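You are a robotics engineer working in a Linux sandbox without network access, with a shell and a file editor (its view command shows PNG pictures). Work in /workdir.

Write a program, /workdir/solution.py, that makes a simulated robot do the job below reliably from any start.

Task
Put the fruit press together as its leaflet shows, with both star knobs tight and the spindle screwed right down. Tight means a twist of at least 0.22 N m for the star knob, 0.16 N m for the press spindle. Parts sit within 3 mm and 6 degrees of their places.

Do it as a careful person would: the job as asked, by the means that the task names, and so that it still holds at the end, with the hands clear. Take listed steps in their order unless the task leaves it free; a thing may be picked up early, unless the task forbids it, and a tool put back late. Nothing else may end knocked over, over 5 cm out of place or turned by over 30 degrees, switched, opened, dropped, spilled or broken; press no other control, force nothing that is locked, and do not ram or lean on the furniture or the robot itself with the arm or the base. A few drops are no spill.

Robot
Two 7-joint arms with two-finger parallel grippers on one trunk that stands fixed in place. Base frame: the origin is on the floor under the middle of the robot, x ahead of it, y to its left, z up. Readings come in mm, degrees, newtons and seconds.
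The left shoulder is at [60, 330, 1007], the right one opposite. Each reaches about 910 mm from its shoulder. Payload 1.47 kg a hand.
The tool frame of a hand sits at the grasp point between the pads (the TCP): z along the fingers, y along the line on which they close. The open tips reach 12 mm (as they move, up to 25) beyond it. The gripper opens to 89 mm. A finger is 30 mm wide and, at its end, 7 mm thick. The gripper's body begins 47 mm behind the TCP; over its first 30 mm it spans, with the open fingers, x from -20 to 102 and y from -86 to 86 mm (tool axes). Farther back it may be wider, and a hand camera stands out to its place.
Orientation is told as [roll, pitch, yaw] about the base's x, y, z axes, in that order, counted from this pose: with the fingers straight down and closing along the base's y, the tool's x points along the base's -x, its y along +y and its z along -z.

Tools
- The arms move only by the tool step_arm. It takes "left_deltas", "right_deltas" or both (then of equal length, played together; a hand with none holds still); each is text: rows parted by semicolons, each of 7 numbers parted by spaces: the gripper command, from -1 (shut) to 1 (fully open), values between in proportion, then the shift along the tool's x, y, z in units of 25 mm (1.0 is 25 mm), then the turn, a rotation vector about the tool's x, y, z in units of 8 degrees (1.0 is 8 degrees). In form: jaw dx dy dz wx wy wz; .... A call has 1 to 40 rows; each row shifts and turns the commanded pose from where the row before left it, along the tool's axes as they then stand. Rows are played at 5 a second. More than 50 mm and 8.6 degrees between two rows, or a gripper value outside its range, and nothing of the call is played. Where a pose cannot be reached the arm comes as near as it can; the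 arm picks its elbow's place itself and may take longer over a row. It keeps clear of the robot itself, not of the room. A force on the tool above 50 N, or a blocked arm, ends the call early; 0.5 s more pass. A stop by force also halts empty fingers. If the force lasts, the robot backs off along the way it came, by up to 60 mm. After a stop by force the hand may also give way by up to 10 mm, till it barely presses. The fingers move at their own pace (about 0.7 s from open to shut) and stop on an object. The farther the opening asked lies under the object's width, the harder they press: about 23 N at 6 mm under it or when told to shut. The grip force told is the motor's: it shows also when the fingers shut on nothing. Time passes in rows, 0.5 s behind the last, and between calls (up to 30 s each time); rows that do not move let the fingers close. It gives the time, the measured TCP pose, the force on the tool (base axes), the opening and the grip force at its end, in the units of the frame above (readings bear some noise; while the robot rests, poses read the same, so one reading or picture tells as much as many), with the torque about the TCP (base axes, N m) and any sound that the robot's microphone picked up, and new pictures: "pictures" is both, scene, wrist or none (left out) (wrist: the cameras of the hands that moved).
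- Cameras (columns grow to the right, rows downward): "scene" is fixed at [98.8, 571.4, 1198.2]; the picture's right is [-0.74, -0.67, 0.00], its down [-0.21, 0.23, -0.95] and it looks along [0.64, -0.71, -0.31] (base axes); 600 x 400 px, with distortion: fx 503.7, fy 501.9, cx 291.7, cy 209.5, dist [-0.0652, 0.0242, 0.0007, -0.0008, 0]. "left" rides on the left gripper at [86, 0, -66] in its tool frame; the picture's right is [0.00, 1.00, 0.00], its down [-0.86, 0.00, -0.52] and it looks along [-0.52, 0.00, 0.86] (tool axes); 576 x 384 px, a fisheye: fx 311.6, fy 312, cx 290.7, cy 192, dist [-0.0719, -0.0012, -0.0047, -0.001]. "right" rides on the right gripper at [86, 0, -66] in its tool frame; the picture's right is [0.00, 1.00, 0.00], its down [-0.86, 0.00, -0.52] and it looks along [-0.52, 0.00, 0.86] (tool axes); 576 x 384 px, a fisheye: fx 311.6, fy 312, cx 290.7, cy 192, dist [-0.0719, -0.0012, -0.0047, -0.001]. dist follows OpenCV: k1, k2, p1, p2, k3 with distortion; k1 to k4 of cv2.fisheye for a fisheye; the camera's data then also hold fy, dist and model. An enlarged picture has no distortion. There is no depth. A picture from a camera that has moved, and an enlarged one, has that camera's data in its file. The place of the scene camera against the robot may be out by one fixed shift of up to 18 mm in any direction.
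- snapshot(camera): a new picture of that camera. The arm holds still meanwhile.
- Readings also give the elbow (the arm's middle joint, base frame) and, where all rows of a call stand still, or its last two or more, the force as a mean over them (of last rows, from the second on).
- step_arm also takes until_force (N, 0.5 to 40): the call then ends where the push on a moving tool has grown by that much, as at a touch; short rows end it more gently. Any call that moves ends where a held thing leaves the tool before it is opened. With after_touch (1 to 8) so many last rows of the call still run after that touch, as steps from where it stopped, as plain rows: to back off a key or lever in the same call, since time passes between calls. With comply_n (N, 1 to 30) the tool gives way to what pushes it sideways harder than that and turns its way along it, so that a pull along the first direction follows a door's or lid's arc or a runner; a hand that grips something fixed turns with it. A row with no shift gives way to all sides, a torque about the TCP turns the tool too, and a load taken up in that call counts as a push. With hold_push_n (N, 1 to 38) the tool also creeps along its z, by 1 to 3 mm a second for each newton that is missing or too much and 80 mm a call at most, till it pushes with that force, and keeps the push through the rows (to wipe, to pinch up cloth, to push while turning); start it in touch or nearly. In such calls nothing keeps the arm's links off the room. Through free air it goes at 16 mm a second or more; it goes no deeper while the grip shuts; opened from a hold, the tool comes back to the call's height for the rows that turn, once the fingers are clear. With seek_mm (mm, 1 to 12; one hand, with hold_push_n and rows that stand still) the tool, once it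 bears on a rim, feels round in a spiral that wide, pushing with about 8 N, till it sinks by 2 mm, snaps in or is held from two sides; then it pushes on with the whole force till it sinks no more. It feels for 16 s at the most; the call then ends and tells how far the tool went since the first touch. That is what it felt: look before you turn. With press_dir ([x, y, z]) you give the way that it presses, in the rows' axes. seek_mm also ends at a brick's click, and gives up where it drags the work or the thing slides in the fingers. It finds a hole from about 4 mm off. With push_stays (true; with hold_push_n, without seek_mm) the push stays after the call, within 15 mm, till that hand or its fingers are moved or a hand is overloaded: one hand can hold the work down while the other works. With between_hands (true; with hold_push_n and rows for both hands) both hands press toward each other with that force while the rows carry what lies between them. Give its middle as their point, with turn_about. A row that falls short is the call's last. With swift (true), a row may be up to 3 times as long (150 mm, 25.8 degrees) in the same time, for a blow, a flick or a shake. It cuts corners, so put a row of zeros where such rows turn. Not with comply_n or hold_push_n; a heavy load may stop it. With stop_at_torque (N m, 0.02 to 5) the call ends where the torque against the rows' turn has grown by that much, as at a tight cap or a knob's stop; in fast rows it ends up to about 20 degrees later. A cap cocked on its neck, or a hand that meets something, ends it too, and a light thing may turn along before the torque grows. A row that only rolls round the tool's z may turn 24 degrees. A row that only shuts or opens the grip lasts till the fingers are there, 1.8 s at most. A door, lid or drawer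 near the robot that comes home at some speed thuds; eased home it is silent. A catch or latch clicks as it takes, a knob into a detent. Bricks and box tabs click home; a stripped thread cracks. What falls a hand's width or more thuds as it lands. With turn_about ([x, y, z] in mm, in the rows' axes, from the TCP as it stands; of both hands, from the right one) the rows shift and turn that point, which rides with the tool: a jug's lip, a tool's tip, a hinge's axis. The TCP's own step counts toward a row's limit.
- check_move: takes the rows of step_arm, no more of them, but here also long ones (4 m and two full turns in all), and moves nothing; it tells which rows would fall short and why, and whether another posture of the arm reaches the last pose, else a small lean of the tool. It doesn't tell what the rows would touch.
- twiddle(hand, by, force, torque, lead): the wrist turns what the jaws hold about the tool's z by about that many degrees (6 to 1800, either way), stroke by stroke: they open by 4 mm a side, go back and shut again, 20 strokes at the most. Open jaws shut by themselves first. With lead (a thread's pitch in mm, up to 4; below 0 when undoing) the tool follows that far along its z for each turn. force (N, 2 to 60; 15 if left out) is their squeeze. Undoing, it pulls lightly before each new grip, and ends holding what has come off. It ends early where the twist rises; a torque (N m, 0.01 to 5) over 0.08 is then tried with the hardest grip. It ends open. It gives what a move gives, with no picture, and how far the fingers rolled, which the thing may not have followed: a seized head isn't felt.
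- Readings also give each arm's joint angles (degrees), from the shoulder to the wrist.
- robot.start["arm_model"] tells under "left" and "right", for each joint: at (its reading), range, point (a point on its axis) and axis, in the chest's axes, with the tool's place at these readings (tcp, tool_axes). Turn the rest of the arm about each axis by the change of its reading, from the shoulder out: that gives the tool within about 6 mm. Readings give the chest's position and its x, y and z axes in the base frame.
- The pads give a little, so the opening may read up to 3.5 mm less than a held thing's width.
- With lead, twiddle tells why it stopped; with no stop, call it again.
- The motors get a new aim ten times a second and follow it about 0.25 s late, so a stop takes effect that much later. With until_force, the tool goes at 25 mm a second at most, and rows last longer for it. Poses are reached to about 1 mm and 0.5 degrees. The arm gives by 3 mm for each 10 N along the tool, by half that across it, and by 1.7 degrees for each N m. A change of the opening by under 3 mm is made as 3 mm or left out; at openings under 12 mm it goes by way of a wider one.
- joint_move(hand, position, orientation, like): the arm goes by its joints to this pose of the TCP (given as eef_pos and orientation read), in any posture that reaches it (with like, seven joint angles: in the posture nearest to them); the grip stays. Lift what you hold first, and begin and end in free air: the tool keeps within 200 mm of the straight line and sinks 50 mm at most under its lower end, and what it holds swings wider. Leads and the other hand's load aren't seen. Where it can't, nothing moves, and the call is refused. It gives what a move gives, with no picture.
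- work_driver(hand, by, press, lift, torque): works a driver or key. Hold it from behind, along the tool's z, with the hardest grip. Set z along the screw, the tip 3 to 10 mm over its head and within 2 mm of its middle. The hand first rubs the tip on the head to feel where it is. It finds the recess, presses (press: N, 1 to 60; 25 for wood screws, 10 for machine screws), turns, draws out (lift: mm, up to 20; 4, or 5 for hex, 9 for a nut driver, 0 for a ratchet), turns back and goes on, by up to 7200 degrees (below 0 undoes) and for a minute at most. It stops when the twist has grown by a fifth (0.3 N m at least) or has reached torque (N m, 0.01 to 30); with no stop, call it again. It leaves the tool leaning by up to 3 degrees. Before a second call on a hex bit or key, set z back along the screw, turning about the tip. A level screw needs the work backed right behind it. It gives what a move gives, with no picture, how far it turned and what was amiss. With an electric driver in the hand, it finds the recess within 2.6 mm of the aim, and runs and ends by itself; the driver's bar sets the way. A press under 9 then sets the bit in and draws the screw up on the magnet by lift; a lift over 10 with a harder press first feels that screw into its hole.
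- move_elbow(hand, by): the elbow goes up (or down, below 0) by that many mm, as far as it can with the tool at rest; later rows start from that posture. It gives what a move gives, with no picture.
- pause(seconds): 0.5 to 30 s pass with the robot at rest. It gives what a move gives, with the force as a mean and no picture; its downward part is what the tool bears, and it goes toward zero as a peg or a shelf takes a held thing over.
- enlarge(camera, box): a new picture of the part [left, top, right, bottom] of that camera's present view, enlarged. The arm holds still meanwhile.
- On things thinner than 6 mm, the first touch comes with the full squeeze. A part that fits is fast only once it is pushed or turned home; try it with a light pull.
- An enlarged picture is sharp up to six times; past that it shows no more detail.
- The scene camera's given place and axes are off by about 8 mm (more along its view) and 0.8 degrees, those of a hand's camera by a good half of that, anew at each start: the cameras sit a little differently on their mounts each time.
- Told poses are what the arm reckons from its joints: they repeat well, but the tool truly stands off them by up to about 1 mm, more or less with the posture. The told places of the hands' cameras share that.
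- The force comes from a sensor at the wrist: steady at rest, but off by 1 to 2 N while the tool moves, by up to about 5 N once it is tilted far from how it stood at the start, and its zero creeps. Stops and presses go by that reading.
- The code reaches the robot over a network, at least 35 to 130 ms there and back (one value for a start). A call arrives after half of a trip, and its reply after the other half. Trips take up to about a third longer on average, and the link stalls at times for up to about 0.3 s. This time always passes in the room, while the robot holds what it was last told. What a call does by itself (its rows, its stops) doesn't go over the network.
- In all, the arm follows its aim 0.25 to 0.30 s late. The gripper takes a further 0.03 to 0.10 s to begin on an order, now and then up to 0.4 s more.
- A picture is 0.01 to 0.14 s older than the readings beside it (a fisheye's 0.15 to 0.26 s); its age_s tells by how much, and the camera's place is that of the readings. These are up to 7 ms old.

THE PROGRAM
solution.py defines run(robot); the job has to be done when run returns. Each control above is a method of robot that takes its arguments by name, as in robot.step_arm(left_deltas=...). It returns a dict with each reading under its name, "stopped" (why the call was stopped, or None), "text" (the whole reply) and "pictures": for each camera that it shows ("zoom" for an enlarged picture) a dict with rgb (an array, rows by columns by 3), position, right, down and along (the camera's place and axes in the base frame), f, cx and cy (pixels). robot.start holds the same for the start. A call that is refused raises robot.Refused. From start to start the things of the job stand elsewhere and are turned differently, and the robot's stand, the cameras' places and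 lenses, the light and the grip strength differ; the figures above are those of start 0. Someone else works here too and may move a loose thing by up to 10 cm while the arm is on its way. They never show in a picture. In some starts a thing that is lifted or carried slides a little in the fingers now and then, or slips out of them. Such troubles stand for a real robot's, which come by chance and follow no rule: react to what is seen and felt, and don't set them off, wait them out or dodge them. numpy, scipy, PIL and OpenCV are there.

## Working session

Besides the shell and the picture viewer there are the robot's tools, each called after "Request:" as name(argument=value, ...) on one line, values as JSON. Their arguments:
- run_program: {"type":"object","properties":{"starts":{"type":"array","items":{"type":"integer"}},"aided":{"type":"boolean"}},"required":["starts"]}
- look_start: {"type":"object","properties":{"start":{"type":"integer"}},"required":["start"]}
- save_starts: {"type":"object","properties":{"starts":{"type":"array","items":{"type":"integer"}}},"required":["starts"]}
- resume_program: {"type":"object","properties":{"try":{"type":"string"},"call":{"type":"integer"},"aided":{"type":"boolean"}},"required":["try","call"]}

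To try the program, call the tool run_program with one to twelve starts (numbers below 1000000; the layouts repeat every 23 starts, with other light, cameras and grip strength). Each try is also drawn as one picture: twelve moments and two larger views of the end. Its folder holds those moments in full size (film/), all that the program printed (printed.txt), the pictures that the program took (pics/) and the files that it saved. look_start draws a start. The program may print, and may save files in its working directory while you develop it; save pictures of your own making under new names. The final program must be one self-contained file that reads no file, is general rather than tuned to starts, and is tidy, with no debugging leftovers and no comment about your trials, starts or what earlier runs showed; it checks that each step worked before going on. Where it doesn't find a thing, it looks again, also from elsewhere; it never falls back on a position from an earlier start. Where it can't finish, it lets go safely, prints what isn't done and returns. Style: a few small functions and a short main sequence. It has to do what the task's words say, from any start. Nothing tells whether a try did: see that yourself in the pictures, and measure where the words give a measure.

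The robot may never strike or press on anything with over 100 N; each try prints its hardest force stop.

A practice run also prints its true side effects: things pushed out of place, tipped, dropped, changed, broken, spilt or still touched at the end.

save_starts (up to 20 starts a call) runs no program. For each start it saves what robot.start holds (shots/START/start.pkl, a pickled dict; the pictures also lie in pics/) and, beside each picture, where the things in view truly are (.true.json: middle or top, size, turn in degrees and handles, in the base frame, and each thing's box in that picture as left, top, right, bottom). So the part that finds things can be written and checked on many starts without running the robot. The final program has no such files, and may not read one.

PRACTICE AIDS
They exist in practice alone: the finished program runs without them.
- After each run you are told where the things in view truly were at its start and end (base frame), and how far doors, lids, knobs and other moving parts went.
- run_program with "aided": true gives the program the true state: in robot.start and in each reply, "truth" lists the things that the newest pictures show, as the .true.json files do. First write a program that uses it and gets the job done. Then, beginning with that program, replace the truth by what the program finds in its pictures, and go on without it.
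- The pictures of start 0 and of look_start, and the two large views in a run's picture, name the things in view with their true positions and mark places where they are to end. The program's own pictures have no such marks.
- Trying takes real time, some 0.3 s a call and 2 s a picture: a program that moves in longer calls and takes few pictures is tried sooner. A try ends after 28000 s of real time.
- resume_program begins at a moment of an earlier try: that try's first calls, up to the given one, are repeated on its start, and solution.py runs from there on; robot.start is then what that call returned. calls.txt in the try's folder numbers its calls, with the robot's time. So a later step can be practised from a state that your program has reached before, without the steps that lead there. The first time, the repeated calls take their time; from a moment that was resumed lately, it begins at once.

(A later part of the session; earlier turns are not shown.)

```bash
cd /workdir && cat src/3_vision.py src/4_plan.py
```

```text
# ---------------------------------------------------------------- measuring in pictures

# The middle and spread of brightness, red over green and green over blue, as logarithms relative to the table.
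COLOURS = {"table": ((-0.05, 0, 0), (0.35, 0.05, 0.08)), "red": ((-0.9, 0.8, -0.1), (0.6, 0.3, 0.15)),
           "wood": ((-0.65, 0.24, 0.16), (0.45, 0.08, 0.13)), "pale wood": ((-0.25, 0.18, 0.22), (0.4, 0.09, 0.11)),
           "brass": ((-0.3, 0.19, 0.7), (0.5, 0.15, 0.3)), "steel": ((0.1, -0.05, -0.15), (0.6, 0.07, 0.08)),
           "black": ((-1.9, -0.05, -0.1), (0.9, 0.15, 0.17)), "slate": ((-0.95, 0.04, -0.04), (0.35, 0.07, 0.09)),
           "paper": ((0.35, -0.02, -0.13), (0.3, 0.07, 0.1))}


class View:
    """An enlarged picture from a hand's camera."""

    def __init__(self, picture, arm):
        self.arm, self.rgb = arm, picture["rgb"]
        self.f, self.centre = picture["f"], np.array([picture["cx"], picture["cy"]])
        self.hand = Thing(hand_shape(round(arm.width)), arm.pose)
        lab = cv2.cvtColor(cv2.GaussianBlur(self.rgb.astype(np.float32) / 255, (0, 0), 0.9), cv2.COLOR_RGB2Lab)
        self.slopes = [cv2.Sobel(lab, -1, *axis, scale=1 / 8) for axis in ((1, 0), (0, 1))]
        self.novelty = 1

    @property
    def camera(self):
        return self.hand.pose @ CAMERA @ self.arm.mount

    def project(self, points):
        local = moved(inv(self.camera), points)
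        return self.centre + self.f * local[..., :2] / np.maximum(local[..., 2:], 5)

    def sample(self, image, points):
        """The image's values where the points (rows by columns) show; zero outside."""
        return cv2.remap(image, self.project(points).astype(np.float32), None, cv2.INTER_LINEAR)

    def uncovered(self, things):
        """One where neither the hand nor any of the things covers the picture, else zero."""
        mask = np.ones(self.rgb.shape[:2], np.float32)
        for thing in [self.hand, *things]:
            for solid in thing.shape.solids:
                outline = cv2.convexHull(self.project(moved(thing.pose, solid.corners)).astype(np.int32))
                cv2.polylines(cv2.fillConvexPoly(mask, outline, 0), [outline], True, 0, 13 if thing is self.hand else 3)
        return mask

    def tones(self):
        """Brightness, red over green and green over blue, as logarithms."""
        logs = np.log(cv2.GaussianBlur(self.rgb.astype(np.float32), (0, 0), 0.8) + 4)
        return np.dstack([logs.mean(axis=2), logs[..., 0] - logs[..., 1], logs[..., 1] - logs[..., 2]])

    def table_tones(self, table):
        """The tones of the table top, which fills most of a wide picture."""
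        level = grid(*(range(low, high, 10) for low, high in zip(*TABLE)), [table])[None]
        pixels = self.sample(self.tones(), level)[self.sample(self.uncovered([]), level) > 0.99]
        return np.median(pixels[np.argsort(pixels[:, 0])][int(0.45 * len(pixels)):int(0.7 * len(pixels))], axis=0)

    def compare(self, earlier, parts, table):
        """Plays down all that an earlier picture from the same place showed alike, save where the parts stood in it."""
        corners = slab(150, 150, 0, 0)[::2] + (*self.camera[:2, 3], table)
        warp = cv2.getPerspectiveTransform(*(view.project(corners).astype(np.float32) for view in (earlier, self)))
        before = cv2.warpPerspective(np.dstack([earlier.tones(), earlier.uncovered(parts)]), warp, self.rgb.shape[1::-1],
                                     borderMode=cv2.BORDER_REPLICATE)
        now, patch = self.tones() - np.median(self.tones() - before[..., :3], axis=(0, 1)), np.ones((3, 3))
        change = (now - now.clip(cv2.erode(before, patch)[..., :3], cv2.dilate(before, patch)[..., :3])) / (0.08, 0.025, 0.03)
        self.novelty = cv2.dilate(1 - 0.8 * before[..., 3] * np.exp(-0.5 * (change ** 2).sum(axis=2)), patch).astype(np.float32)

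    def likeness(self, colour):
        """How much each pixel is like the named colour."""
        middle, spread = np.float32(COLOURS[colour])
        return self.novelty * np.exp(-0.5 * (((self.tones() - self.arm.table_tones - middle) / spread) ** 2).sum(axis=2))

    def hidden(self, points, things):
        """Which points are out of the picture or behind one of the things."""
        pixels, eye = self.project(points), self.camera[:3, 3]
        hidden = (pixels.min(axis=1) < 4) | (pixels.max(axis=1) > len(self.rgb) - 5)
        rays = (points - eye) / norm(points - eye, axis=1, keepdims=True)
        for thing in things:
            near = ~hidden & (norm(np.cross(rays, thing.middle - eye), axis=1) < thing.shape.radius)
            if near.any():
                hidden[near] = thing.hides(points[near], eye)
        return hidden

    def outline(self, thing, others, count=260):
        """Points on the thing's visible outline, their outward normals in the picture, and the visible share."""
        edges = []
        for solid in thing.shape.solids:
            if solid.seen:
                corners = moved(thing.pose, solid.corners)
                loop = corners[cv2.convexHull(self.project(corners).astype(np.float32), returnPoints=False)[:, 0]]
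                edges.append(np.stack([loop, np.roll(loop, -1, axis=0)], axis=1))
        edges = np.vstack(edges)
        along = np.diff(self.project(edges), axis=1)[:, 0]
        length = np.minimum(norm(along, axis=1), 2 * len(self.rgb))
        ends = np.cumsum(length)
        marks = np.arange(1, ends[-1], max(2.5, ends[-1] / 5 / count))
        which = np.searchsorted(ends, marks)
        points = edges[which, 1] + ((ends[which] - marks) / length[which])[:, None] * (edges[which, 0] - edges[which, 1])
        normals = along[which, ::-1] * (1, -1) / norm(along[which], axis=1, keepdims=True)
        own = np.flatnonzero(~thing.hides(points, self.camera[:3, 3]))
        keep = own[~self.hidden(points[own], others if thing.shape is TIPS else [self.hand, *others])]
        share = len(keep) / max(len(own), 1)
        keep = keep[::len(keep) // count + 1]
        return points[keep], normals[keep], share

    def edge_strength(self, points, normals, slip, offsets):
        """How sharply the colour changes across the outline (0 to 1), at these offsets along its normals."""
        at = (self.project(points)[:, None] + slip + offsets[:, None] * normals[:, None]).astype(np.float32)
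        dx, dy = (cv2.remap(slope, at, None, cv2.INTER_CUBIC) for slope in self.slopes)
        nx, ny = normals[:, 0, None, None], normals[:, 1, None, None]
        change = np.maximum(norm(dx * nx + dy * ny, axis=2) - norm(dx * ny - dy * nx, axis=2), 0)
        return change / (change + 1.5)

    def rates(self, points, normals, frame):
        """How far each outline point moves along its normal for a unit step along and about the frame's axes."""
        pixels = self.project(points)
        steps = (frame @ nudge(step) @ inv(frame) for step in 0.1 * np.eye(6))
        return np.column_stack([10 * ((self.project(moved(step, points)) - pixels) * normals).sum(axis=1) for step in steps])


def best_grid_step(strength_at, rates, spans, blur):
    """The step within the spans that lays an outline on the most edges; the grid's spacing, also in pixels."""
    pixels = spans * np.sqrt((rates ** 2).mean(axis=0))
    while np.prod(2 * (pixels / blur).round() + 1) > 7000:
        blur *= 1.15
    counts = (pixels / blur).round().astype(int)
    steps = np.array(list(itertools.product(*(np.linspace(-s, s, 2 * n + 1) if n else [0] for s, n in zip(spans, counts)))))
    offsets = (steps @ rates.T).round().astype(int)
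    reach = np.abs(offsets).max() + 1
    strength = strength_at(np.arange(-reach, reach + 1.0)).astype(np.float32)
    strength = cv2.dilate(strength, np.ones((1, 2 * int(blur / 1.6) + 1)))
    strength = cv2.GaussianBlur(strength, (0, 1), 0.5 * blur, sigmaY=0.1)
    score = strength[np.arange(len(rates)), offsets + reach].mean(axis=1)
    score -= 0.01 * ((steps / np.maximum(spans, 1e-9)) ** 2).sum(axis=1)
    return steps[score.argmax()], spans / np.maximum(counts, 1), blur


def nearest_edges(strength_at, reach):
    """For each outline point the offset of the likeliest edge within reach, and that edge's strength."""
    offsets = np.arange(-reach - 0.25, reach + 0.5, 0.25)
    strength = strength_at(offsets)
    inner = strength[:, 1:-1]
    peaks = inner * (inner >= strength[:, :-2]) * (inner > strength[:, 2:])
    best = (peaks * np.exp(-0.7 * (offsets[1:-1] / reach) ** 2)).argmax(axis=1)
    return offsets[1:-1][best], peaks[np.arange(len(peaks)), best]


Match = namedtuple("Match", "pose score share weight")


def fit(views, thing, spans, others=(), frame=None):
    """Lays the thing's outline on the pictures' edges, by steps within spans along and about the frame's axes.

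    Each of several pictures may be a little displaced. The score tells how much of the visible outline lies on edges,
    the share how much of the outline is visible, and the weight (a matrix) how well each step is known.
    """
    frame = shift(*thing.middle) if frame is None else frame
    others = [other for other in others if other is not thing]
    slips = [(len(views) > 1) * view.f / norm(thing.middle - view.camera[:3, 3]) for view in views]
    spans, trial = np.r_[spans, np.repeat(slips, 2)], Thing(thing.shape, thing.pose)
    total, free, search, blur = np.zeros(len(spans)), spans > 0, spans[:6], np.inf
    for reach in (None, None, None, 3.0, 3.0, 2.0, 2.0):
        if reach is None and blur < 1.6 + max(slips) / 2:
            continue
        points, normals, shares = zip(*(view.outline(trial, others) for view in views))
        sideways = block_diag(*normals)
        if len(sideways) < 12:
            return Match(thing.pose, 0.0, 0.0, None)
        rates = np.hstack([np.vstack([view.rates(*outline, frame @ nudge(total[:6]))
                                      for view, *outline in zip(views, points, normals)]), sideways])

        def strength_at(offsets):
            return np.vstack([view.edge_strength(*outline, offsets) for view, *outline
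                              in zip(views, points, normals, total[6:].reshape(-1, 2)) if len(outline[0])])

        if reach is None:
            step, spacing, blur = best_grid_step(strength_at, rates[:, :6], search, 1 + max(slips) / 2)
            total[:6], search = total[:6] + step, np.minimum(1.5 * spacing, spans[:6])
        else:
            offsets, strength = nearest_edges(strength_at, reach)
            step, prior = np.zeros(free.sum()), 4 / spans[free] ** 2
            trust = 20 * len(views) / len(rates) / (0.15 + 0.05 * (rates[:, :3] ** 2).sum(axis=1).mean())
            for _ in range(5):
                misses = offsets - rates[:, free] @ step
                weighted = trust * rates[:, free].T * strength ** 2 / (1 + (misses / 0.9) ** 2)
                weight = weighted @ rates[:, free] + np.diag(prior)
                step = np.linalg.solve(weight, weighted @ offsets - prior * total[free])
            total[free] += step
        trial.pose = frame @ nudge(total[:6]) @ inv(frame) @ thing.pose
    return Match(trial.pose, float(np.mean(np.minimum(strength / 0.55, 1) * (np.abs(misses) < 1.4))), max(shares), weight)


# ---------------------------------------------------------------- telling things by their colours

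def placed(values):
    """The poses for rows of x, y, z, roll, slope and yaw."""
    poses = np.tile(np.eye(4), (len(values), 1, 1))
    poses[:, :3, :3], poses[:, :3, 3] = Rotation.from_euler("yxz", values[:, 3:], degrees=True).as_matrix(), values[:, :3]
    return poses


class Overview:
    """What some pictures together tell of the colour at any point, with the given things left out."""

    def __init__(self, views, things):
        self.masks, self.layers = {view: view.uncovered(things) for view in views}, {}

    def agreement(self, colour, points):
        """How much the points (rows by columns) look like the colour."""
        name = colour.removeprefix("no ")
        if name not in self.layers:
            self.layers[name] = {view: np.dstack([view.likeness(name) * mask, mask]) for view, mask in self.masks.items()}
        sums = sum(view.sample(layer, points) for view, layer in self.layers[name].items())
        share = (sums[..., 0] + 0.03) / (sums[..., 1] + 0.2)
        return share if name == colour else 1 - share ** 2

    def scores(self, marks, values):
        """How well the marks agree with the pictures at each of the placings."""
        poses = placed(values)
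        shares = [self.agreement(colour, points @ poses[:, :3, :3].transpose(0, 2, 1) + poses[:, None, :3, 3]).mean(axis=1)
                  for colour, points in marks]
        return np.prod(shares, axis=0) ** (1 / len(marks))

    def candidates(self, marks, area, levels, slope, apart):
        """Yields the likeliest placings of the marks that lie so far apart, each with its score, from a random search."""
        low, high = (*area[0], levels[0], -slope, -slope, -200), (*area[1], levels[1], slope, slope, 200)
        rng, found = np.random.default_rng(0), []
        tries = np.vstack([batch[np.argsort(-self.scores([(colour, rng.choice(points, 2)) for colour, points in marks], batch))[:600]]
                           for batch in rng.uniform(low, high, (10, 16000, 6))])
        best, swing = tries[np.argsort(-self.scores(marks, tries))[:150]], 100 / np.ptp(marks[0][1], axis=0).max(initial=30)
        for spread in (16, 12, 9, 6, 4, 3, 2, 1.5):
            steps = rng.normal(0, spread, (150, 16, 6)) * np.repeat([1, swing], 3) * rng.integers(0, 2, (150, 16, 6))
            tries = np.clip(np.hstack([best[:, None], best[:, None] + steps]), low, high)
            scores = self.scores(marks, tries.reshape(-1, 6)).reshape(150, -1)
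            best = tries[np.arange(150), scores.argmax(axis=1)]
        for score, pose in sorted(zip(scores.max(axis=1), placed(best)), key=lambda pair: -pair[0]):
            if all(cdist(moved(pose, marks[0][1]), other).min(axis=1).max() > apart for other in found):
                found.append(moved(pose, marks[0][1]))
                yield score, pose


# ---------------------------------------------------------------- planning clear of things

HOVER = 55
# A goal is a pose on a host, reached straight down from hover above it, the last part (entry) in a fit. The thing may
# be let go at one of the gaps above it; swing is the clockwise turn that starts its thread there.
Goal = namedtuple("Goal", "host pose hover entry gaps swing", defaults=(HOVER, 0, (0,), 0))
Stance = namedtuple("Stance", "cost pose thing gap", defaults=(0,))
Leg = namedtuple("Leg", "arm grip take put goal")
Shove = namedtuple("Shove", "arm tool stroke presses")
PADS = np.r_[np.tile((0, 0.5, 2, 3, 4), 2), np.full(6, 4), 58, 68, 60, 60, 60]


def box_gaps(boxes, points):
    """The distance from each box to the nearest of the points."""
    outside = np.maximum(np.maximum(boxes[:, :1] - points, points - boxes[:, 1:]), 0)
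    return np.sqrt((outside ** 2).sum(axis=2).min(axis=1))
< truncated lines 256-330 >
...ks])[:, None].repeat(2, axis=1)
        return self.gap(tool, np.vstack([hand_boxes(round(opening)), balls]), PADS, skip)

    def is_clear(self, arm, poses, opening, load, grip, slack):
        """Whether the hand and its load keep 9 mm, less the slack, from everything at all these poses."""
        return all(self.clearance(arm, pose, opening, load) > 9 - slack
                   and (not load or self.gap(pose @ inv(grip), load.shape.boxes, 0, load) > 9 - max(slack, 0))
                   for pose in poses[::-3] + poses[-2::-3] + poses[-3::-3])

    def route(self, arm, start, end, opening, load=None, grip=None, slack=0):
        """The corners of a short clear way that rises straight from start and sinks straight to end, or None.

        A load keeps away from the table's edge and from over the basket, where it would be lost if it fell.
        """
        def column(pose):
            rise = (raised(pose, height) for height in (0, 20, 45, 70, 95, 125, 160, 200, 250))
            return [next(rise), *itertools.takewhile(lambda above: np.isfinite(arm.strain(above, slack)), rise)]

        def length(a, b):
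            step, places = step_between(a, b), np.linspace(a[:2, 3], b[:2, 3], 9)
            risk = max(600 - b[0, 3], 0) + 400 * (cdist(places, baskets) < 100).sum() / 9 if load else 0
            return max(norm(step[:3]), 5 * norm(step[3:])) + (40 + 2 * risk) * (norm(step) > 1)

        baskets = np.reshape([base.middle[:2] for base in self.all(BASE)], (-1, 2))
        first, last, halfway = column(start), column(end), start @ nudge(step_between(start, end) / 2)
        vias = [shift(min(600 - pose[0, 3], -50)) @ pose for pose in (start, end)]
        between = (vias[0][:3, 3] + vias[1][:3, 3]) / 2
        vias.append(shift(*between) @ pointing(bearing(between - arm.shoulder), 25))
        vias += [shift(x - halfway[0, 3]) @ halfway for x in (610, 660, 770) if load]
        corners = first + [raised(pose, self.table + z - pose[2, 3]) for pose in vias for z in (200, 270, 330)] + last
        left = [norm(corner[:3, 3] - end[:3, 3]) for corner in corners]
        queue, reached = [(length(start, pose) + left[i], [i]) for i, pose in enumerate(first)], set()
        while queue:
            queue.sort(reverse=True)
            total, way = queue.pop()
            if way[-1] in reached:
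                continue
            a, b = corners[way[-2:][0]], corners[way[-1]]
            poses = line(a, b, 14, 6)
            if np.isfinite(arm.strain(np.array(poses), slack)).all() and self.is_clear(arm, [a] + poses, opening, load, grip, slack):
                if way[-1] >= len(corners) - len(last):
                    return [start, *(corners[i] for i in way), end]
                reached.add(way[-1])
                queue += [(total - left[way[-1]] + length(b, corners[i]) + left[i], way + [i])
                          for i in range(len(first), len(corners)) if i not in reached]
        return None

    def lowered(self, arm, poses):
        """The way through the poses, sunk until the load is carried just clear of what stands below."""
        def is_free(pose):
            return (np.isfinite(arm.strain(pose)) and self.clearance(arm, pose, arm.width, arm.load) > 16
                    and self.gap(pose @ inv(arm.grip), arm.load.shape.boxes, 0, arm.load) > 16)

        places = np.array(poses)[:, :3, 3]
        drops = [0, *(next(drop for drop in range(0, 400, 12) if not is_free(raised(pose, -12 - drop))) for pose in poses[1:-1]), 0]
        apart = norm(places[:, None, :2] - places[:, :2], axis=2)
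        levels = np.minimum((places[:, 2] - drops - 3 * np.maximum(apart - 18, 0)).max(axis=1), places[:, 2])
        way = [raised(pose, level - pose[2, 3]) for pose, level in zip(poses, levels)]
        return way[:1] + [pose for a, b, drop in zip(way, way[1:], places[1:, 2] - levels[1:])
                          if drop < 1 or norm(step_between(a, b)) > 1 for pose in line(a, b, 32, 8.5)]

    def follow_route(self, arm, end):
        """Takes the arm to the tool pose end; a load is carried low and slowly."""
        trip = arm, arm.pose, end, max(arm.width, arm.opening), arm.load, arm.grip
        way = self.route(*trip, slack=-7) or self.route(*trip, slack=1) or self.route(*trip, slack=5)
        if not way:
            raise FellShort(f"no clear way for the {arm.side} arm")
        poses = way[:1]
        for a, b in zip(way, way[1:]):
            if norm(step_between(a, b)) > 1:
                poses += line(a, b, 22 if arm.load else 40) + [b]
        arm.travel((self.lowered(arm, poses) if arm.load else poses)[1:-1] or [end])

    def move(self, arm, end, opening=None):
        """Takes the arm and its load to the tool pose end, with the other arm out of the way."""
        if self.active not in (None, arm) or arm.is_contorted() and not arm.load:
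            self.park(self.active or arm)
        self.active = arm
        arm.opening = arm.opening if opening is None else opening
        try:
            self.follow_route(arm, end)
        except FellShort:
            self.park(arm)
            self.active = arm
            self.follow_route(arm, end)

    def parking(self, arm):
        return shift(620, np.sign(arm.shoulder[1]) * 540, self.table + 340) @ pointing(0, 25)

    def park(self, arm):
        """Takes the arm aside, and its joints back into their posture."""
        try:
            self.follow_route(arm, self.parking(arm))
        except FellShort:
            arm.play(line(arm.pose, raised(arm.pose, self.table + 340 - arm.pose[2, 3])))
        if arm.pose[2, 3] > self.table + 280:
            arm.swing_to(self.parking(arm))
        self.active = None

    def freedom(self, spots, thing):
        """How far these spots on the table lie from all but the thing, and within the strip that the arms reach well."""
        taken = np.vstack([other.points[::5] for other in self.things if other is not thing] + self.bad_spots)
        x, y, _ = spots.T
        return np.min([KDTree(taken[:, :2]).query(spots[:, :2])[0], x - 450, 800 - x, 570 - abs(y)], axis=0)

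    def stations(self, thing):
        """Goals at which a thing can be put down to be gripped anew: the freest spots of the table, or its stand."""
        shape = thing.shape
        goals = [Goal(stand, raised(stand.pose, 4), HOVER, PILOT) for stand in self.all(STAND) if shape is SPINDLE]
        for y in range(-480, 481, 120):
            spots = grid(range(540, 741, 20), range(y - 50, y + 51, 20), [self.table])
            rooms = self.freedom(spots, thing)
            for rest in RESTS[shape]:
                if rooms.max() > norm(moved(rest, shape.points)[:, :2], axis=1).max() + 20:
                    goals += [Goal(None, shift(*spots[rooms.argmax()]) @ turn("z", angle) @ rest)
                              for angle in range(0, shape.period if is_upright(rest) else 360, 20)]
        return goals

    def efforts(self, grips, stances, goal):
        """How awkward it is for each arm and grip (rows) to hold a thing at each of a goal's stances."""
        poses, grips = np.array([stance.pose for stance in stances]), np.array([grip.pose for grip in grips])[:, None]
        tools = np.array([poses @ grips, shift(z=goal.hover) @ poses @ grips, poses @ turn("z", -goal.swing) @ grips])
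        costs = 4 * np.abs(tools[0, ..., 2, 1]) + [stance.cost for stance in stances]
        costs[lowest(tools[0], hand_boxes(24), 0) < self.table] = np.inf
        return np.vstack([costs + arm.strain(tools).max(axis=0) for arm in self.arms])

    def room(self, arm, grip, stance, swing):
        """How much room the hand has at a stance: open and shut, through the swing, and on its way in."""
        tools = [stance.pose @ turn("z", -angle) @ grip.pose for angle in np.arange(0, swing + 1, 20)]
        trials = [(tool, opening, stance.thing) for tool in tools for opening in (grip.opening, grip.width)]
        trials += [(raised(way_out(tools[0], grip)[0], height), grip.opening, None) for height in (0, 18, 36) if grip.lead]
        room = 15
        for trial in trials:
            room = min(room, self.clearance(arm, *trial)) if room > 1.5 else room
        return room

    def best_clear(self, arm, grip, stances, efforts, swing=0):
        """The best of the stances in which the hand has room; tight ones cost more."""
        best = Stance(np.inf, None, None)
        for i in itertools.takewhile(lambda i: efforts[i] < best.cost, np.argsort(efforts)):
            room = self.room(arm, grip, stances[i], swing)
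            if room > 1.5 and efforts[i] + 4 / room < best.cost:
                best = stances[i]._replace(cost=efforts[i] + 4 / room)
        return best

    def first_leg(self, things, goals, failures):
        """The first leg of the easiest way to bring one of the things to the first goal, by the others if need be, or None.

        Room is checked only for the ways that look best.
        """
        shape, only = things[0].shape, things[0] if len(things) == 1 else None
        places = [[Stance(norm(thing.middle - goals[0].pose[:3, 3]) / 50, thing.pose @ spin, thing) for thing in things for spin in shape.spins]]
        holds, goals = list(itertools.product(self.arms, GRIPS[shape])), [Goal(None, None), *goals]
        places += [stances_at(place, shape, only) for place in goals[1:]]
        efforts = [self.efforts(GRIPS[shape], stances, place) for stances, place in zip(places, goals)]
        costs, checked = np.column_stack([effort.min(axis=1) for effort in efforts]), {}
        costs[:, 2:] += 2.5
        costs[[grip.cost >= ROUGH for _, grip in holds], 1] = np.inf
        fees = [6 + grip.cost + (arm is not self.active)
                + sum(2 + 3 * (leg.grip is grip) for leg in failures if leg.arm is arm) for arm, grip in holds]
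        while way := cheapest_way(costs, fees):
            if all(step in checked for step in way):
                leg = Leg(*holds[way[0][0]], checked[way[0]], checked[way[1]], goals[way[1][1]])
                if self.route(leg.arm, raised(leg.take.pose @ leg.grip.pose, HOVER), raised(
                        leg.put.pose @ leg.grip.pose, leg.goal.hover), leg.grip.width, leg.take.thing, leg.grip.pose):
                    return leg
                costs[way[1]] = np.inf
            for hold, place in way:
                if (hold, place) not in checked:
                    checked[hold, place] = self.best_clear(*holds[hold], places[place], efforts[place][hold], goals[place].swing)
                    costs[hold, place] = checked[hold, place].cost
                    if np.isinf(costs[hold, place]):
                        break
        return None

    def plan(self, things, goal, failures):
        """The next leg that brings one of the things toward the goal, straight there or else by stations, or None."""
        return self.first_leg(things, [goal], failures) or self.first_leg(things, [goal, *self.stations(things[0])], failures)

    def clearing(self, thing, failures):
        """The leg that takes the nearest movable neighbour of a thing away, or None. Staves may leave their sockets."""
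        def apart(points):
            return KDTree(thing.points[:, :2]).query(points[:, :2])[0].min()

        movable = [other for other in self.things if other is not thing and other.shape in GRIPS and apart(other.points) < 65
                   and (not other.fitted or other.shape is thing.shape is STAVE)]
        legs = (self.first_leg([other], [goal], failures) for other in sorted(movable, key=lambda other: apart(other.points))
                for goal in sorted(self.stations(other), key=lambda goal: norm(step_between(other.pose, goal.pose) * (1, 1, 1, 9, 9, 1)))
                if apart(moved(goal.pose, other.shape.points[::9])) > 120)
        return next(filter(None, itertools.islice(legs, 200)), None)

    def shoves(self, thing):
        """Yields how far a thing can be shoved in all directions, where the fingertips touch down for it, and their stroke.

        It follows fully when they are behind it; by half when they press on it, and only as long as they stay on it.
        """
        points, core = thing.points, thing.shape.boxes + [[1.5], [-1.5]]
        for way in circle(1, 0, 24):
            along = (points - thing.middle) @ way
            rear = points[(along + 2 * norm(np.cross(points - thing.middle, way), axis=1)).argmin()]
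            top = points[(points[:, 2] - 0.4 * norm(points - rear - 6 * way, axis=1)).argmax()]
            behind = np.r_[rear[:2] - 16 * way[:2], max(points[:, 2].min(), self.table) + 3]
            for length in range(10, 301, 10):
                if self.gap(shift(*length * way + 2 * UP) @ thing.pose, core, 0, thing) <= 0:
                    break
                yield length * way, Shove(None, shift(*behind), (length + 12) * way, False)
                if length < np.ptp(along):
                    yield 0.8 * length * way, Shove(None, shift(*top), 2 * length * way, True)

    def shoving(self, thing):
        """The shove that brings a thing best into the open, or None. Chance decides between those about as good."""
        def is_free(arm, tools, skip):
            return np.isfinite(arm.strain(np.array(tools))).all() and all(self.clearance(arm, tool, 0, skip) > 1.5 for tool in tools)

        moves, shoves = zip(*self.shoves(thing), (np.zeros(3), None))
        rooms = np.minimum(self.freedom(np.vstack([thing.points[::19] + move for move in moves]), thing), 60)
        worths = rooms.reshape(len(moves), -1).mean(axis=1) - np.abs(norm(moves, axis=1) - 50) / 15 + np.random.normal(0, 1, len(moves))
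        for shove in filter(None, [shoves[i] for i in np.argsort(-worths)]):
            for heading, lean, arm in itertools.product((0, -25, 25, -50, 50, -80, 80), (20, 8, 35, 50, 65), self.arms):
                spot = shove.tool[:3, 3]
                tool = grip_at(spot, bearing(spot - arm.shoulder) + heading, lean, 30 * cos(lean), 0, 0, 0).pose
                if (is_free(arm, line(raised(tool, HOVER + 15), tool, 15)[::-1], thing if shove.presses else None)
                        and is_free(arm, line(tool, shift(*shove.stroke) @ tool, 12)[::-1], thing)):
                    return shove._replace(arm=arm, tool=tool)
        return None

    def stowing(self, leg):
        """The leg that puts the load of an unfinished one down at the handiest station."""
        thing, grip = leg.take.thing, leg.grip._replace(pose=leg.arm.grip)
        puts = [(self.best_clear(leg.arm, grip, stances, self.efforts([grip], stances, goal)[self.arms.index(leg.arm)]), goal)
                for goal in self.stations(thing) for stances in [stances_at(goal, thing.shape, thing)]]
        puts = [(put, goal) for put, goal in puts if put.pose is not None]
        if not puts:
            raise Trouble(f"no place to put the {thing.shape.name} down")
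        return Leg(leg.arm, grip, leg.take, *min(puts, key=lambda pair: pair[0].cost + norm(step_between(thing.pose, pair[0].pose)[3:]) / 20))
```

```bash
cd /workdir && sed -n 16,98p src/4_plan.py
```

```text
    """The distance from each box to the nearest of the points."""
    outside = np.maximum(np.maximum(boxes[:, :1] - points, points - boxes[:, 1:]), 0)
    return np.sqrt((outside ** 2).sum(axis=2).min(axis=1))


def lowest(poses, boxes, pads):
    """The level of the lowest of the padded boxes at each of the poses."""
    up = poses[..., 2, :3]
    return poses[..., 2, 3] + (up @ boxes.mean(axis=1).T - np.abs(up) @ (boxes[:, 1] - boxes[:, 0]).T / 2 - pads).min(axis=-1)


def way_out(tool, grip):
    """The poses by which the open hand leaves a grip."""
    back = tool @ shift(z=-grip.lead)
    return [back, raised(back, HOVER)]


def stances_at(goal, shape, thing=None):
    """The poses in which a thing may be let go at a goal."""
    spins = [turn("z", angle) for angle in range(0, 360, 15)] if goal.swing else shape.spins
    return [Stance(gap / 4, raised(goal.pose, gap) @ spin, thing, gap) for gap in goal.gaps for spin in spins]


def cheapest_way(costs, fees):
    """The (hold, place) pairs of the takes and puts that lead most cheaply from place 0 to place 1."""
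    onward = np.where(np.arange(costs.shape[1]) == 1, 0, np.inf)
    for _ in range(5):
        puts = costs + onward
        takes = costs + (fees + puts.min(axis=1))[:, None]
        onward[2:] = takes.min(axis=0)[2:]
    way, place = [], 0
    while place != 1 and np.isfinite(takes[:, place].min()):
        hold = takes[:, place].argmin()
        way += [(hold, place), (hold, puts[hold].argmin())]
        place = way[-1][1]
    return way


class Bench:
    """The two arms, and what is known of the table and the things on it."""

    def __init__(self, robot):
        self.arms = [Arm(robot, side) for side in ("right", "left")]
        self.table, self.things, self.active = 740.0, [], None
        self.first_views, self.first_parts, self.bad_spots = [], [], []

    def all(self, shape, fitted=False):
        return [thing for thing in self.things if thing.shape is shape and thing.fitted == fitted]

    def nearest_arm(self, point):
        return min(self.arms, key=lambda arm: norm(point - arm.shoulder))

    def gap(self, pose, boxes, pads, skip, horizon=17):
        """The least distance, up to horizon, from the padded boxes at this pose to the table and the things."""
        pads, inverse = np.broadcast_to(pads, len(boxes)), inv(pose)
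        least = min(horizon, lowest(pose, boxes, pads) - self.table)
        for thing in self.things:
            near = box_gaps(boxes, moved(inverse, [thing.middle])) - pads < thing.shape.radius + least
            if thing is not skip and least > 0 and near.any():
                points, reach = moved(inverse @ thing.pose, thing.shape.points), (pads[near] + least)[:, None]
                points = points[((points > (boxes[near, 0] - reach).min(axis=0))
                                 & (points < (boxes[near, 1] + reach).max(axis=0))).all(axis=1)]
                if len(points):
                    least = min(least, (box_gaps(boxes[near], points) - pads[near]).min())
        return least

    def could_rest(self, thing, play):
        """Whether a thing could lie so: within play of something that bears it, and hardly inside anything."""
        points = thing.middle + 0.85 * (thing.points[::5] - thing.middle)
        near = [other for other in self.things if norm(other.middle - thing.middle) < other.shape.radius + thing.shape.radius]
        inside = np.any([points[:, 2] < self.table, *(other.contains(points) for other in near)], axis=0)
        return inside.mean() < play / 30 and self.gap(thing.pose, thing.shape.boxes, 0, None) < play

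    def clearance(self, arm, tool, opening, skip=None):
        """How far the hand, the wrist and the forearm keep from everything."""
        wrist = arm.wrist(tool)[0]
        links = moved(inv(tool), arm.shoulder + wrist * (1 - np.array([[0], [80], [160], [240]]) / norm(wrist)))
        balls = np.vstack([(0, 0, -246), links])[:, None].repeat(2, axis=1)
        return self.gap(tool, np.vstack([hand_boxes(round(opening)), balls]), PADS, skip)

    def is_clear(self, arm, poses, opening, load, grip, slack):
        """Whether the hand and its load keep 9 mm, less the slack, from everything at all these poses."""
        return all(self.clearance(arm, pose, opening, load) > 9 - slack
```

```bash
cd /workdir && cat src/5_find.py src/7_main.py
```

```text
# ---------------------------------------------------------------- finding the things

STOCK = {LEAFLET: 1, RACK: 1, HOOP: 1, PLATE: 1, BEAM: 1, SPINDLE: 1, STAND: 1, SLEEVE: 2, KNOB: 2}
SIDES = (-65, 56), (0, 6), (65, 56), (0, 42)
DEVIATIONS = sorted(itertools.product(range(0, 61, 10), range(0, 41, 10), range(-36, 37, 12), (0, -20, 20)), key=norm)


def look_from(bench, arm, tools, point, radius):
    """Yields a picture of all within radius of point, from the first of the tool poses that the arm reaches in the clear."""
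    for tool in tools:
        if np.isfinite(arm.strain(tool, -12)) and bench.clearance(arm, tool, 30) > 16:
            with suppress(FellShort):
                bench.move(arm, tool, 0)
            yield arm.picture(moved(arm.pose @ CAMERA, (0, 0, 400)) if point is None else point, radius)
            return


def look_round(bench, arm, point, radius, distance, sides):
    """Pictures of a place from as near as the arm gets to several sides, each given as a heading away from the arm's and a lean."""
    def tools(aside, lean):
        for back, farther, steeper, swing in DEVIATIONS:
            axes = pointing(bearing(outward) + aside + swing, lean - steeper)
            yield shift(*point - 3 * back * outward - moved(axes @ CAMERA, (0, 0, distance + 3 * farther))) @ axes

    outward = square_to(UP, point - arm.shoulder)
    return [view for side in sides for view in look_from(bench, arm, tools(*side), point, radius)]


def survey(bench, offset=0):
    """Looks over the whole table, and notes its colour as each camera sees it."""
    spots = [(arm, x + offset, np.sign(arm.shoulder[1]) * (y - offset))
             for arm in bench.arms for x, y in ((700, 550), (570, 400), (700, 240), (570, 90))]
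    views = [view for arm, x, y in spots for view in
             look_from(bench, arm, (shift(x - back, y, 1080) @ pointing(0, 31) for back in range(0, 200, 8)), None, 1000)]
    for arm in bench.arms:
        arm.table_tones = np.median([view.table_tones(bench.table) for view in views if view.arm is arm], axis=0)
    return views


def yaw_span(thing, degrees):
    """How far to search a thing's turn about the upright; not at all for a round one."""
    return degrees if thing.shape.period > 15 or not is_upright(thing.pose) else 0


def find(bench, views, shape):
    """The best match for a thing of this shape that stands on the table and is none of the known things, or None."""
    overview, reach = Overview(views, bench.things), 4 + shape.radius / 20
    best, least = None, 0.33
    for rest in [shift(z=4), *RESTS[SPINDLE]] if shape is SPINDLE else [UPRIGHT]:
        for likeness, placing in itertools.islice(overview.candidates(shape.marks_at(rest), TABLE, [bench.table] * 2, 0, 20), 4):
            if likeness > least:
                thing = Thing(shape, placing @ rest)
                match = fit(views, thing, (reach, reach, 0, 0, 0, yaw_span(thing, 36 if shape is KNOB else 9)), bench.things)
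                quality = likeness * match.score * min(2 * match.share, 1)
                if match.score > 0.52 and quality > least:
                    best, least = Thing(shape, match.pose), quality
    return best


def calibrate(bench, base, views, spans):
    """Finds from the base and the fingertips how each camera sits on its hand, and where the base truly stands."""
    frame = shift(*base.middle)
    matches = [(view, match) for view in views for match in [fit([view], base, spans, bench.things)] if match.score > 0.45]
    if any(sum(view.arm is arm for view, _ in matches) < 3 for arm in bench.arms):
        raise Trouble("the base is not seen well enough")
    tips = [(view.arm, moved(inv(view.camera) @ match.pose, TIPS.middle)) for view in views for match in
            [fit([view], Thing(TIPS, view.hand.pose), (0, 9, 9, 0, 0, 0), frame=view.hand.pose)] if match.score > 0.55]
    play = np.diag(np.repeat([0.6, 0.06], 3) ** 2)
    scales = [np.linalg.cholesky(inv(inv(match.weight) + play)).T for _, match in matches]

    def unpack(values):
        mounts = dict(zip(bench.arms, map(nudge, values[:12].reshape(2, 6))))
        return mounts, frame @ shift(*values[12:15]) @ turn("z", values[15]) @ inv(frame) @ base.pose

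    def misses(values):
        mounts, pose = unpack(values)
        seen = (view.camera @ inv(view.hand.pose @ CAMERA @ mounts[view.arm]) @ pose @ inv(match.pose) for view, match in matches)
        steps = [scale @ step_between(frame, move @ frame) for scale, move in zip(scales, seen)]
        asides = [np.cross(moved(inv(CAMERA @ mounts[arm]), TIPS.middle), tip / norm(tip)) / 0.4 for arm, tip in tips]
        return np.r_[np.ravel(steps), np.ravel(asides), values[:12] / np.tile(np.repeat([5, 0.5], 3), 2)]

    mounts, base.pose = unpack(least_squares(misses, np.zeros(16), loss="soft_l1", f_scale=2).x)
    for arm in bench.arms:
        arm.mount = mounts[arm]
    bench.table = base.pose[2, 3]


def take_stock(bench, views):
    """Adds those things to the bench that are still unknown and show in the views; true if none is missing then."""
    for shape, count in STOCK.items():
        for _ in range(count - len(bench.all(shape))):
            thing = find(bench, views, FULL_RACK if shape is RACK else shape)
            if not thing:
                break
            bench.things.append(Thing(shape, thing.pose))
            if shape is RACK:
                bench.things += [Thing(STAVE, thing.pose @ slot) for slot in SLOTS]
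            if shape is SPINDLE and is_upright(thing.pose) and not bench.all(STAND):
                under = fit(views, Thing(STAND, raised(thing.pose, -4)), (1, 1, 0, 0, 0, 90), bench.things)
                bench.things.append(Thing(STAND, under.pose))
    return all(len(bench.all(shape)) == count for shape, count in STOCK.items())


def get_bearings(bench):
    """Finds the base, calibrates the cameras on it, and finds everything else."""
    for arm in bench.arms:
        arm.swing_to(bench.parking(arm))
    views = survey(bench)
    base = find(bench, views, BASE) or find(bench, survey(bench, 50), BASE)
    if not base:
        raise Trouble("the base is not found")
    base.pose = base.pose @ turn("z", 180 * (base.pose[0, 0] < 0))
    bench.things.append(base)
    close_views = [view for arm in bench.arms[::-1] for view in
                   look_round(bench, arm, base.pose[:3, 3] + 50 * UP, 200, 330, ((-50, 38), (0, 10), (50, 38), (0, 45)))]
    calibrate(bench, base, close_views, (14, 14, 14, 1.2, 1.2, 1.5))
    if not take_stock(bench, views):
        take_stock(bench, survey(bench, 50))
    calibrate(bench, base, close_views, (3, 3, 3, 0.6, 0.6, 0.6))
    bench.first_views = views
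    bench.first_parts = [Thing(thing.shape, thing.pose) for thing in bench.things if thing.shape in GRIPS]


def guesses(bench, views, shape, area, apart):
    """How a fallen thing may lie in the area, on the table or on other things: (likeness, placing, rest), the best first."""
    found = []
    for covering, height in ((bench.things, 25), ([thing for thing in bench.things if thing.shape in (shape, LEAFLET)], 190)):
        overview = Overview(views, covering)
        for rest in RESTS[shape]:
            candidates = overview.candidates(shape.marks_at(rest), area, (bench.table, bench.table + height), 45, apart)
            found += itertools.islice(((likeness, placing, rest) for likeness, placing in candidates
                                       if bench.could_rest(Thing(shape, placing @ rest), 14)), 4)
    return sorted(found, key=lambda guess: -guess[0])


def readings(bench, views, shape, point):
    """Yields the ways in which a thing near the point fits the views, each with its score. It likelier lies level than propped."""
    ideas = guesses(bench, views, shape, (point[:2] - 45, point[:2] + 45), 7)
    for likeness, placing, rest in [idea for rest in RESTS[shape] for idea in [idea for idea in ideas if idea[2] is rest][:4]]:
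        frame, swing = shift(*moved(placing @ rest, shape.middle)) @ turn("z", bearing(placing[:, 0])), 500 / shape.radius
        level = Thing(shape, frame @ shift(*-moved(rest, shape.middle)) @ rest)
        for thing, spans, bonus in ((level, (7, 7, 9, 0, 0, yaw_span(level, 1.5 * swing)), 0.04),
                                    (Thing(shape, placing @ rest), (4, 6, 6, swing, 1.5 * swing, swing), 0)):
            thing.pose = fit(views, thing, spans, bench.things, frame).pose
            match = fit(views, thing, np.divide(spans, 3), bench.things, frame)
            thing.pose = match.pose
            sunk = max(bench.table - thing.points[:, 2].min(), 0)
            if likeness > 0.45 and match.share > 0.4 and bench.could_rest(thing, 6):
                yield match.score + bonus - 0.025 * max(sunk - 1, 0), Thing(shape, raised(thing.pose, sunk))


def examine(bench, shape, point):
    """How well a thing of this shape shows near the point from all sides, and that thing."""
    views = look_round(bench, bench.nearest_arm(point), point, shape.radius + 90, 220 + shape.radius, SIDES)
    return max(readings(bench, views, shape, point), key=lambda reading: reading[0], default=(0, None))


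def search(bench, shape, near):
    """Looks for a thing that has gone astray, first near a point and where the table has changed; true if it is found."""
    gone = [part for part in bench.first_parts if all(norm(part.middle - thing.middle) > 6 for thing in bench.things)]
    for offset in (0, 50):
        views, tried, best = survey(bench, offset), [], (0.64, None)
        for view, earlier in zip(views, [] if offset else bench.first_views):
            view.compare(earlier, gone, bench.table)
        for area in np.clip([near[:2] - 190, near[:2] + 190], *TABLE), TABLE:
            limit = len(tried) + 3
            for likeness, placing, rest in guesses(bench, views, shape, area, 20) if not best[1] else []:
                point = moved(placing @ rest, shape.middle)
                if likeness > 0.5 and best[0] < 0.7 and len(tried) < limit and all(norm(point[:2] - other[:2]) > 35 for other in tried):
                    tried.append(point)
                    best = max(best, examine(bench, shape, point), key=lambda finding: finding[0])
        if thing := best[1]:
            thing.astray = True
            bench.things.append(thing)
            return True
    return False


# ---------------------------------------------------------------- the job

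def fit_staves(bench, base):
    """The far sockets come first and apart, as they may be reached only with the fingers on a stave's edges."""
    goals = [Goal(base, base.pose @ turn("z", angle) @ shift(SOCKET_RADIUS, 0, SOCKET_FLOOR) @ turn("z", 90),
                  112, SOCKET_TOP - SOCKET_FLOOR, (0, 5, 9, 14))
             for angle in (0, -60, 60, -30, -90, -120, 30, -150, 90, 120, 150, 180)]
    for _ in range(40):
        empty = [goal for goal in goals if not any(is_at(stave, goal) for stave in bench.all(STAVE, fitted=True))]
        if not empty:
            return
        put_in(bench, STAVE, empty[0])
    raise Trouble("the staves do not stay in their sockets")


def fit_hoop(bench, base):
    put_in(bench, HOOP, Goal(base, base.pose @ shift(z=HOOP_FOOT), 40, 14, (0, 5, 9)))


def fit_plate(bench, base):
    put_in(bench, PLATE, Goal(base, base.pose @ shift(z=SOCKET_TOP), 105, 85))


def fit_sleeves(bench, base):
    for y in (-ROD_Y, ROD_Y):
        put_in(bench, SLEEVE, Goal(base, base.pose @ shift(0, y, POST_TOP), 106, ROD_TOP - POST_TOP))


def fit_beam(bench, base):
    put_in(bench, BEAM, Goal(base, base.pose @ shift(z=BEAM_FOOT) @ turn("z", 90), 46, ROD_TOP - BEAM_FOOT))


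def fit_knobs(bench, base):
    for y in (ROD_Y, -ROD_Y):
        tighten_knob(bench, put_in(bench, KNOB, Goal(base, base.pose @ shift(0, y, ROD_TOP - 1), 18, swing=60)))


def fit_spindle(bench, base):
    beam = bench.all(BEAM, fitted=True)[0]
    nut = base.pose @ shift(z=NUT_TOP - PILOT)
    tighten_spindle(bench, put_in(bench, SPINDLE, Goal(beam, nut, PILOT + 16, PILOT)))


STEPS = [("staves", fit_staves), ("hoop", fit_hoop), ("pressing plate", fit_plate), ("sleeves", fit_sleeves),
         ("crossbeam", fit_beam), ("star knobs", fit_knobs), ("spindle", fit_spindle)]


def withdraw(bench):
    """Takes the working hand clear, after lowering whatever it still holds until it rests."""
    arm = bench.active
    if arm and arm.load:
        arm.feel([raised(arm.pose, bench.table - arm.pose[2, 3])], 4)
        arm.load = None
        arm.set_opening(arm.width + 10)
    if arm:
        bench.park(arm)


def run(robot):
    bench, undone = Bench(robot), list(STEPS)
    try:
        get_bearings(bench)
        while undone:
            undone[0][1](bench, bench.all(BASE)[0])
            undone.pop(0)
    except (Trouble, robot.Refused) as trouble:
        print(f"Not done: {', '.join(name for name, _ in undone)}; {trouble}.")
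    try:
        withdraw(bench)
    except (Trouble, robot.Refused) as trouble:
        print(f"The hand is not clear: {trouble}.")
```

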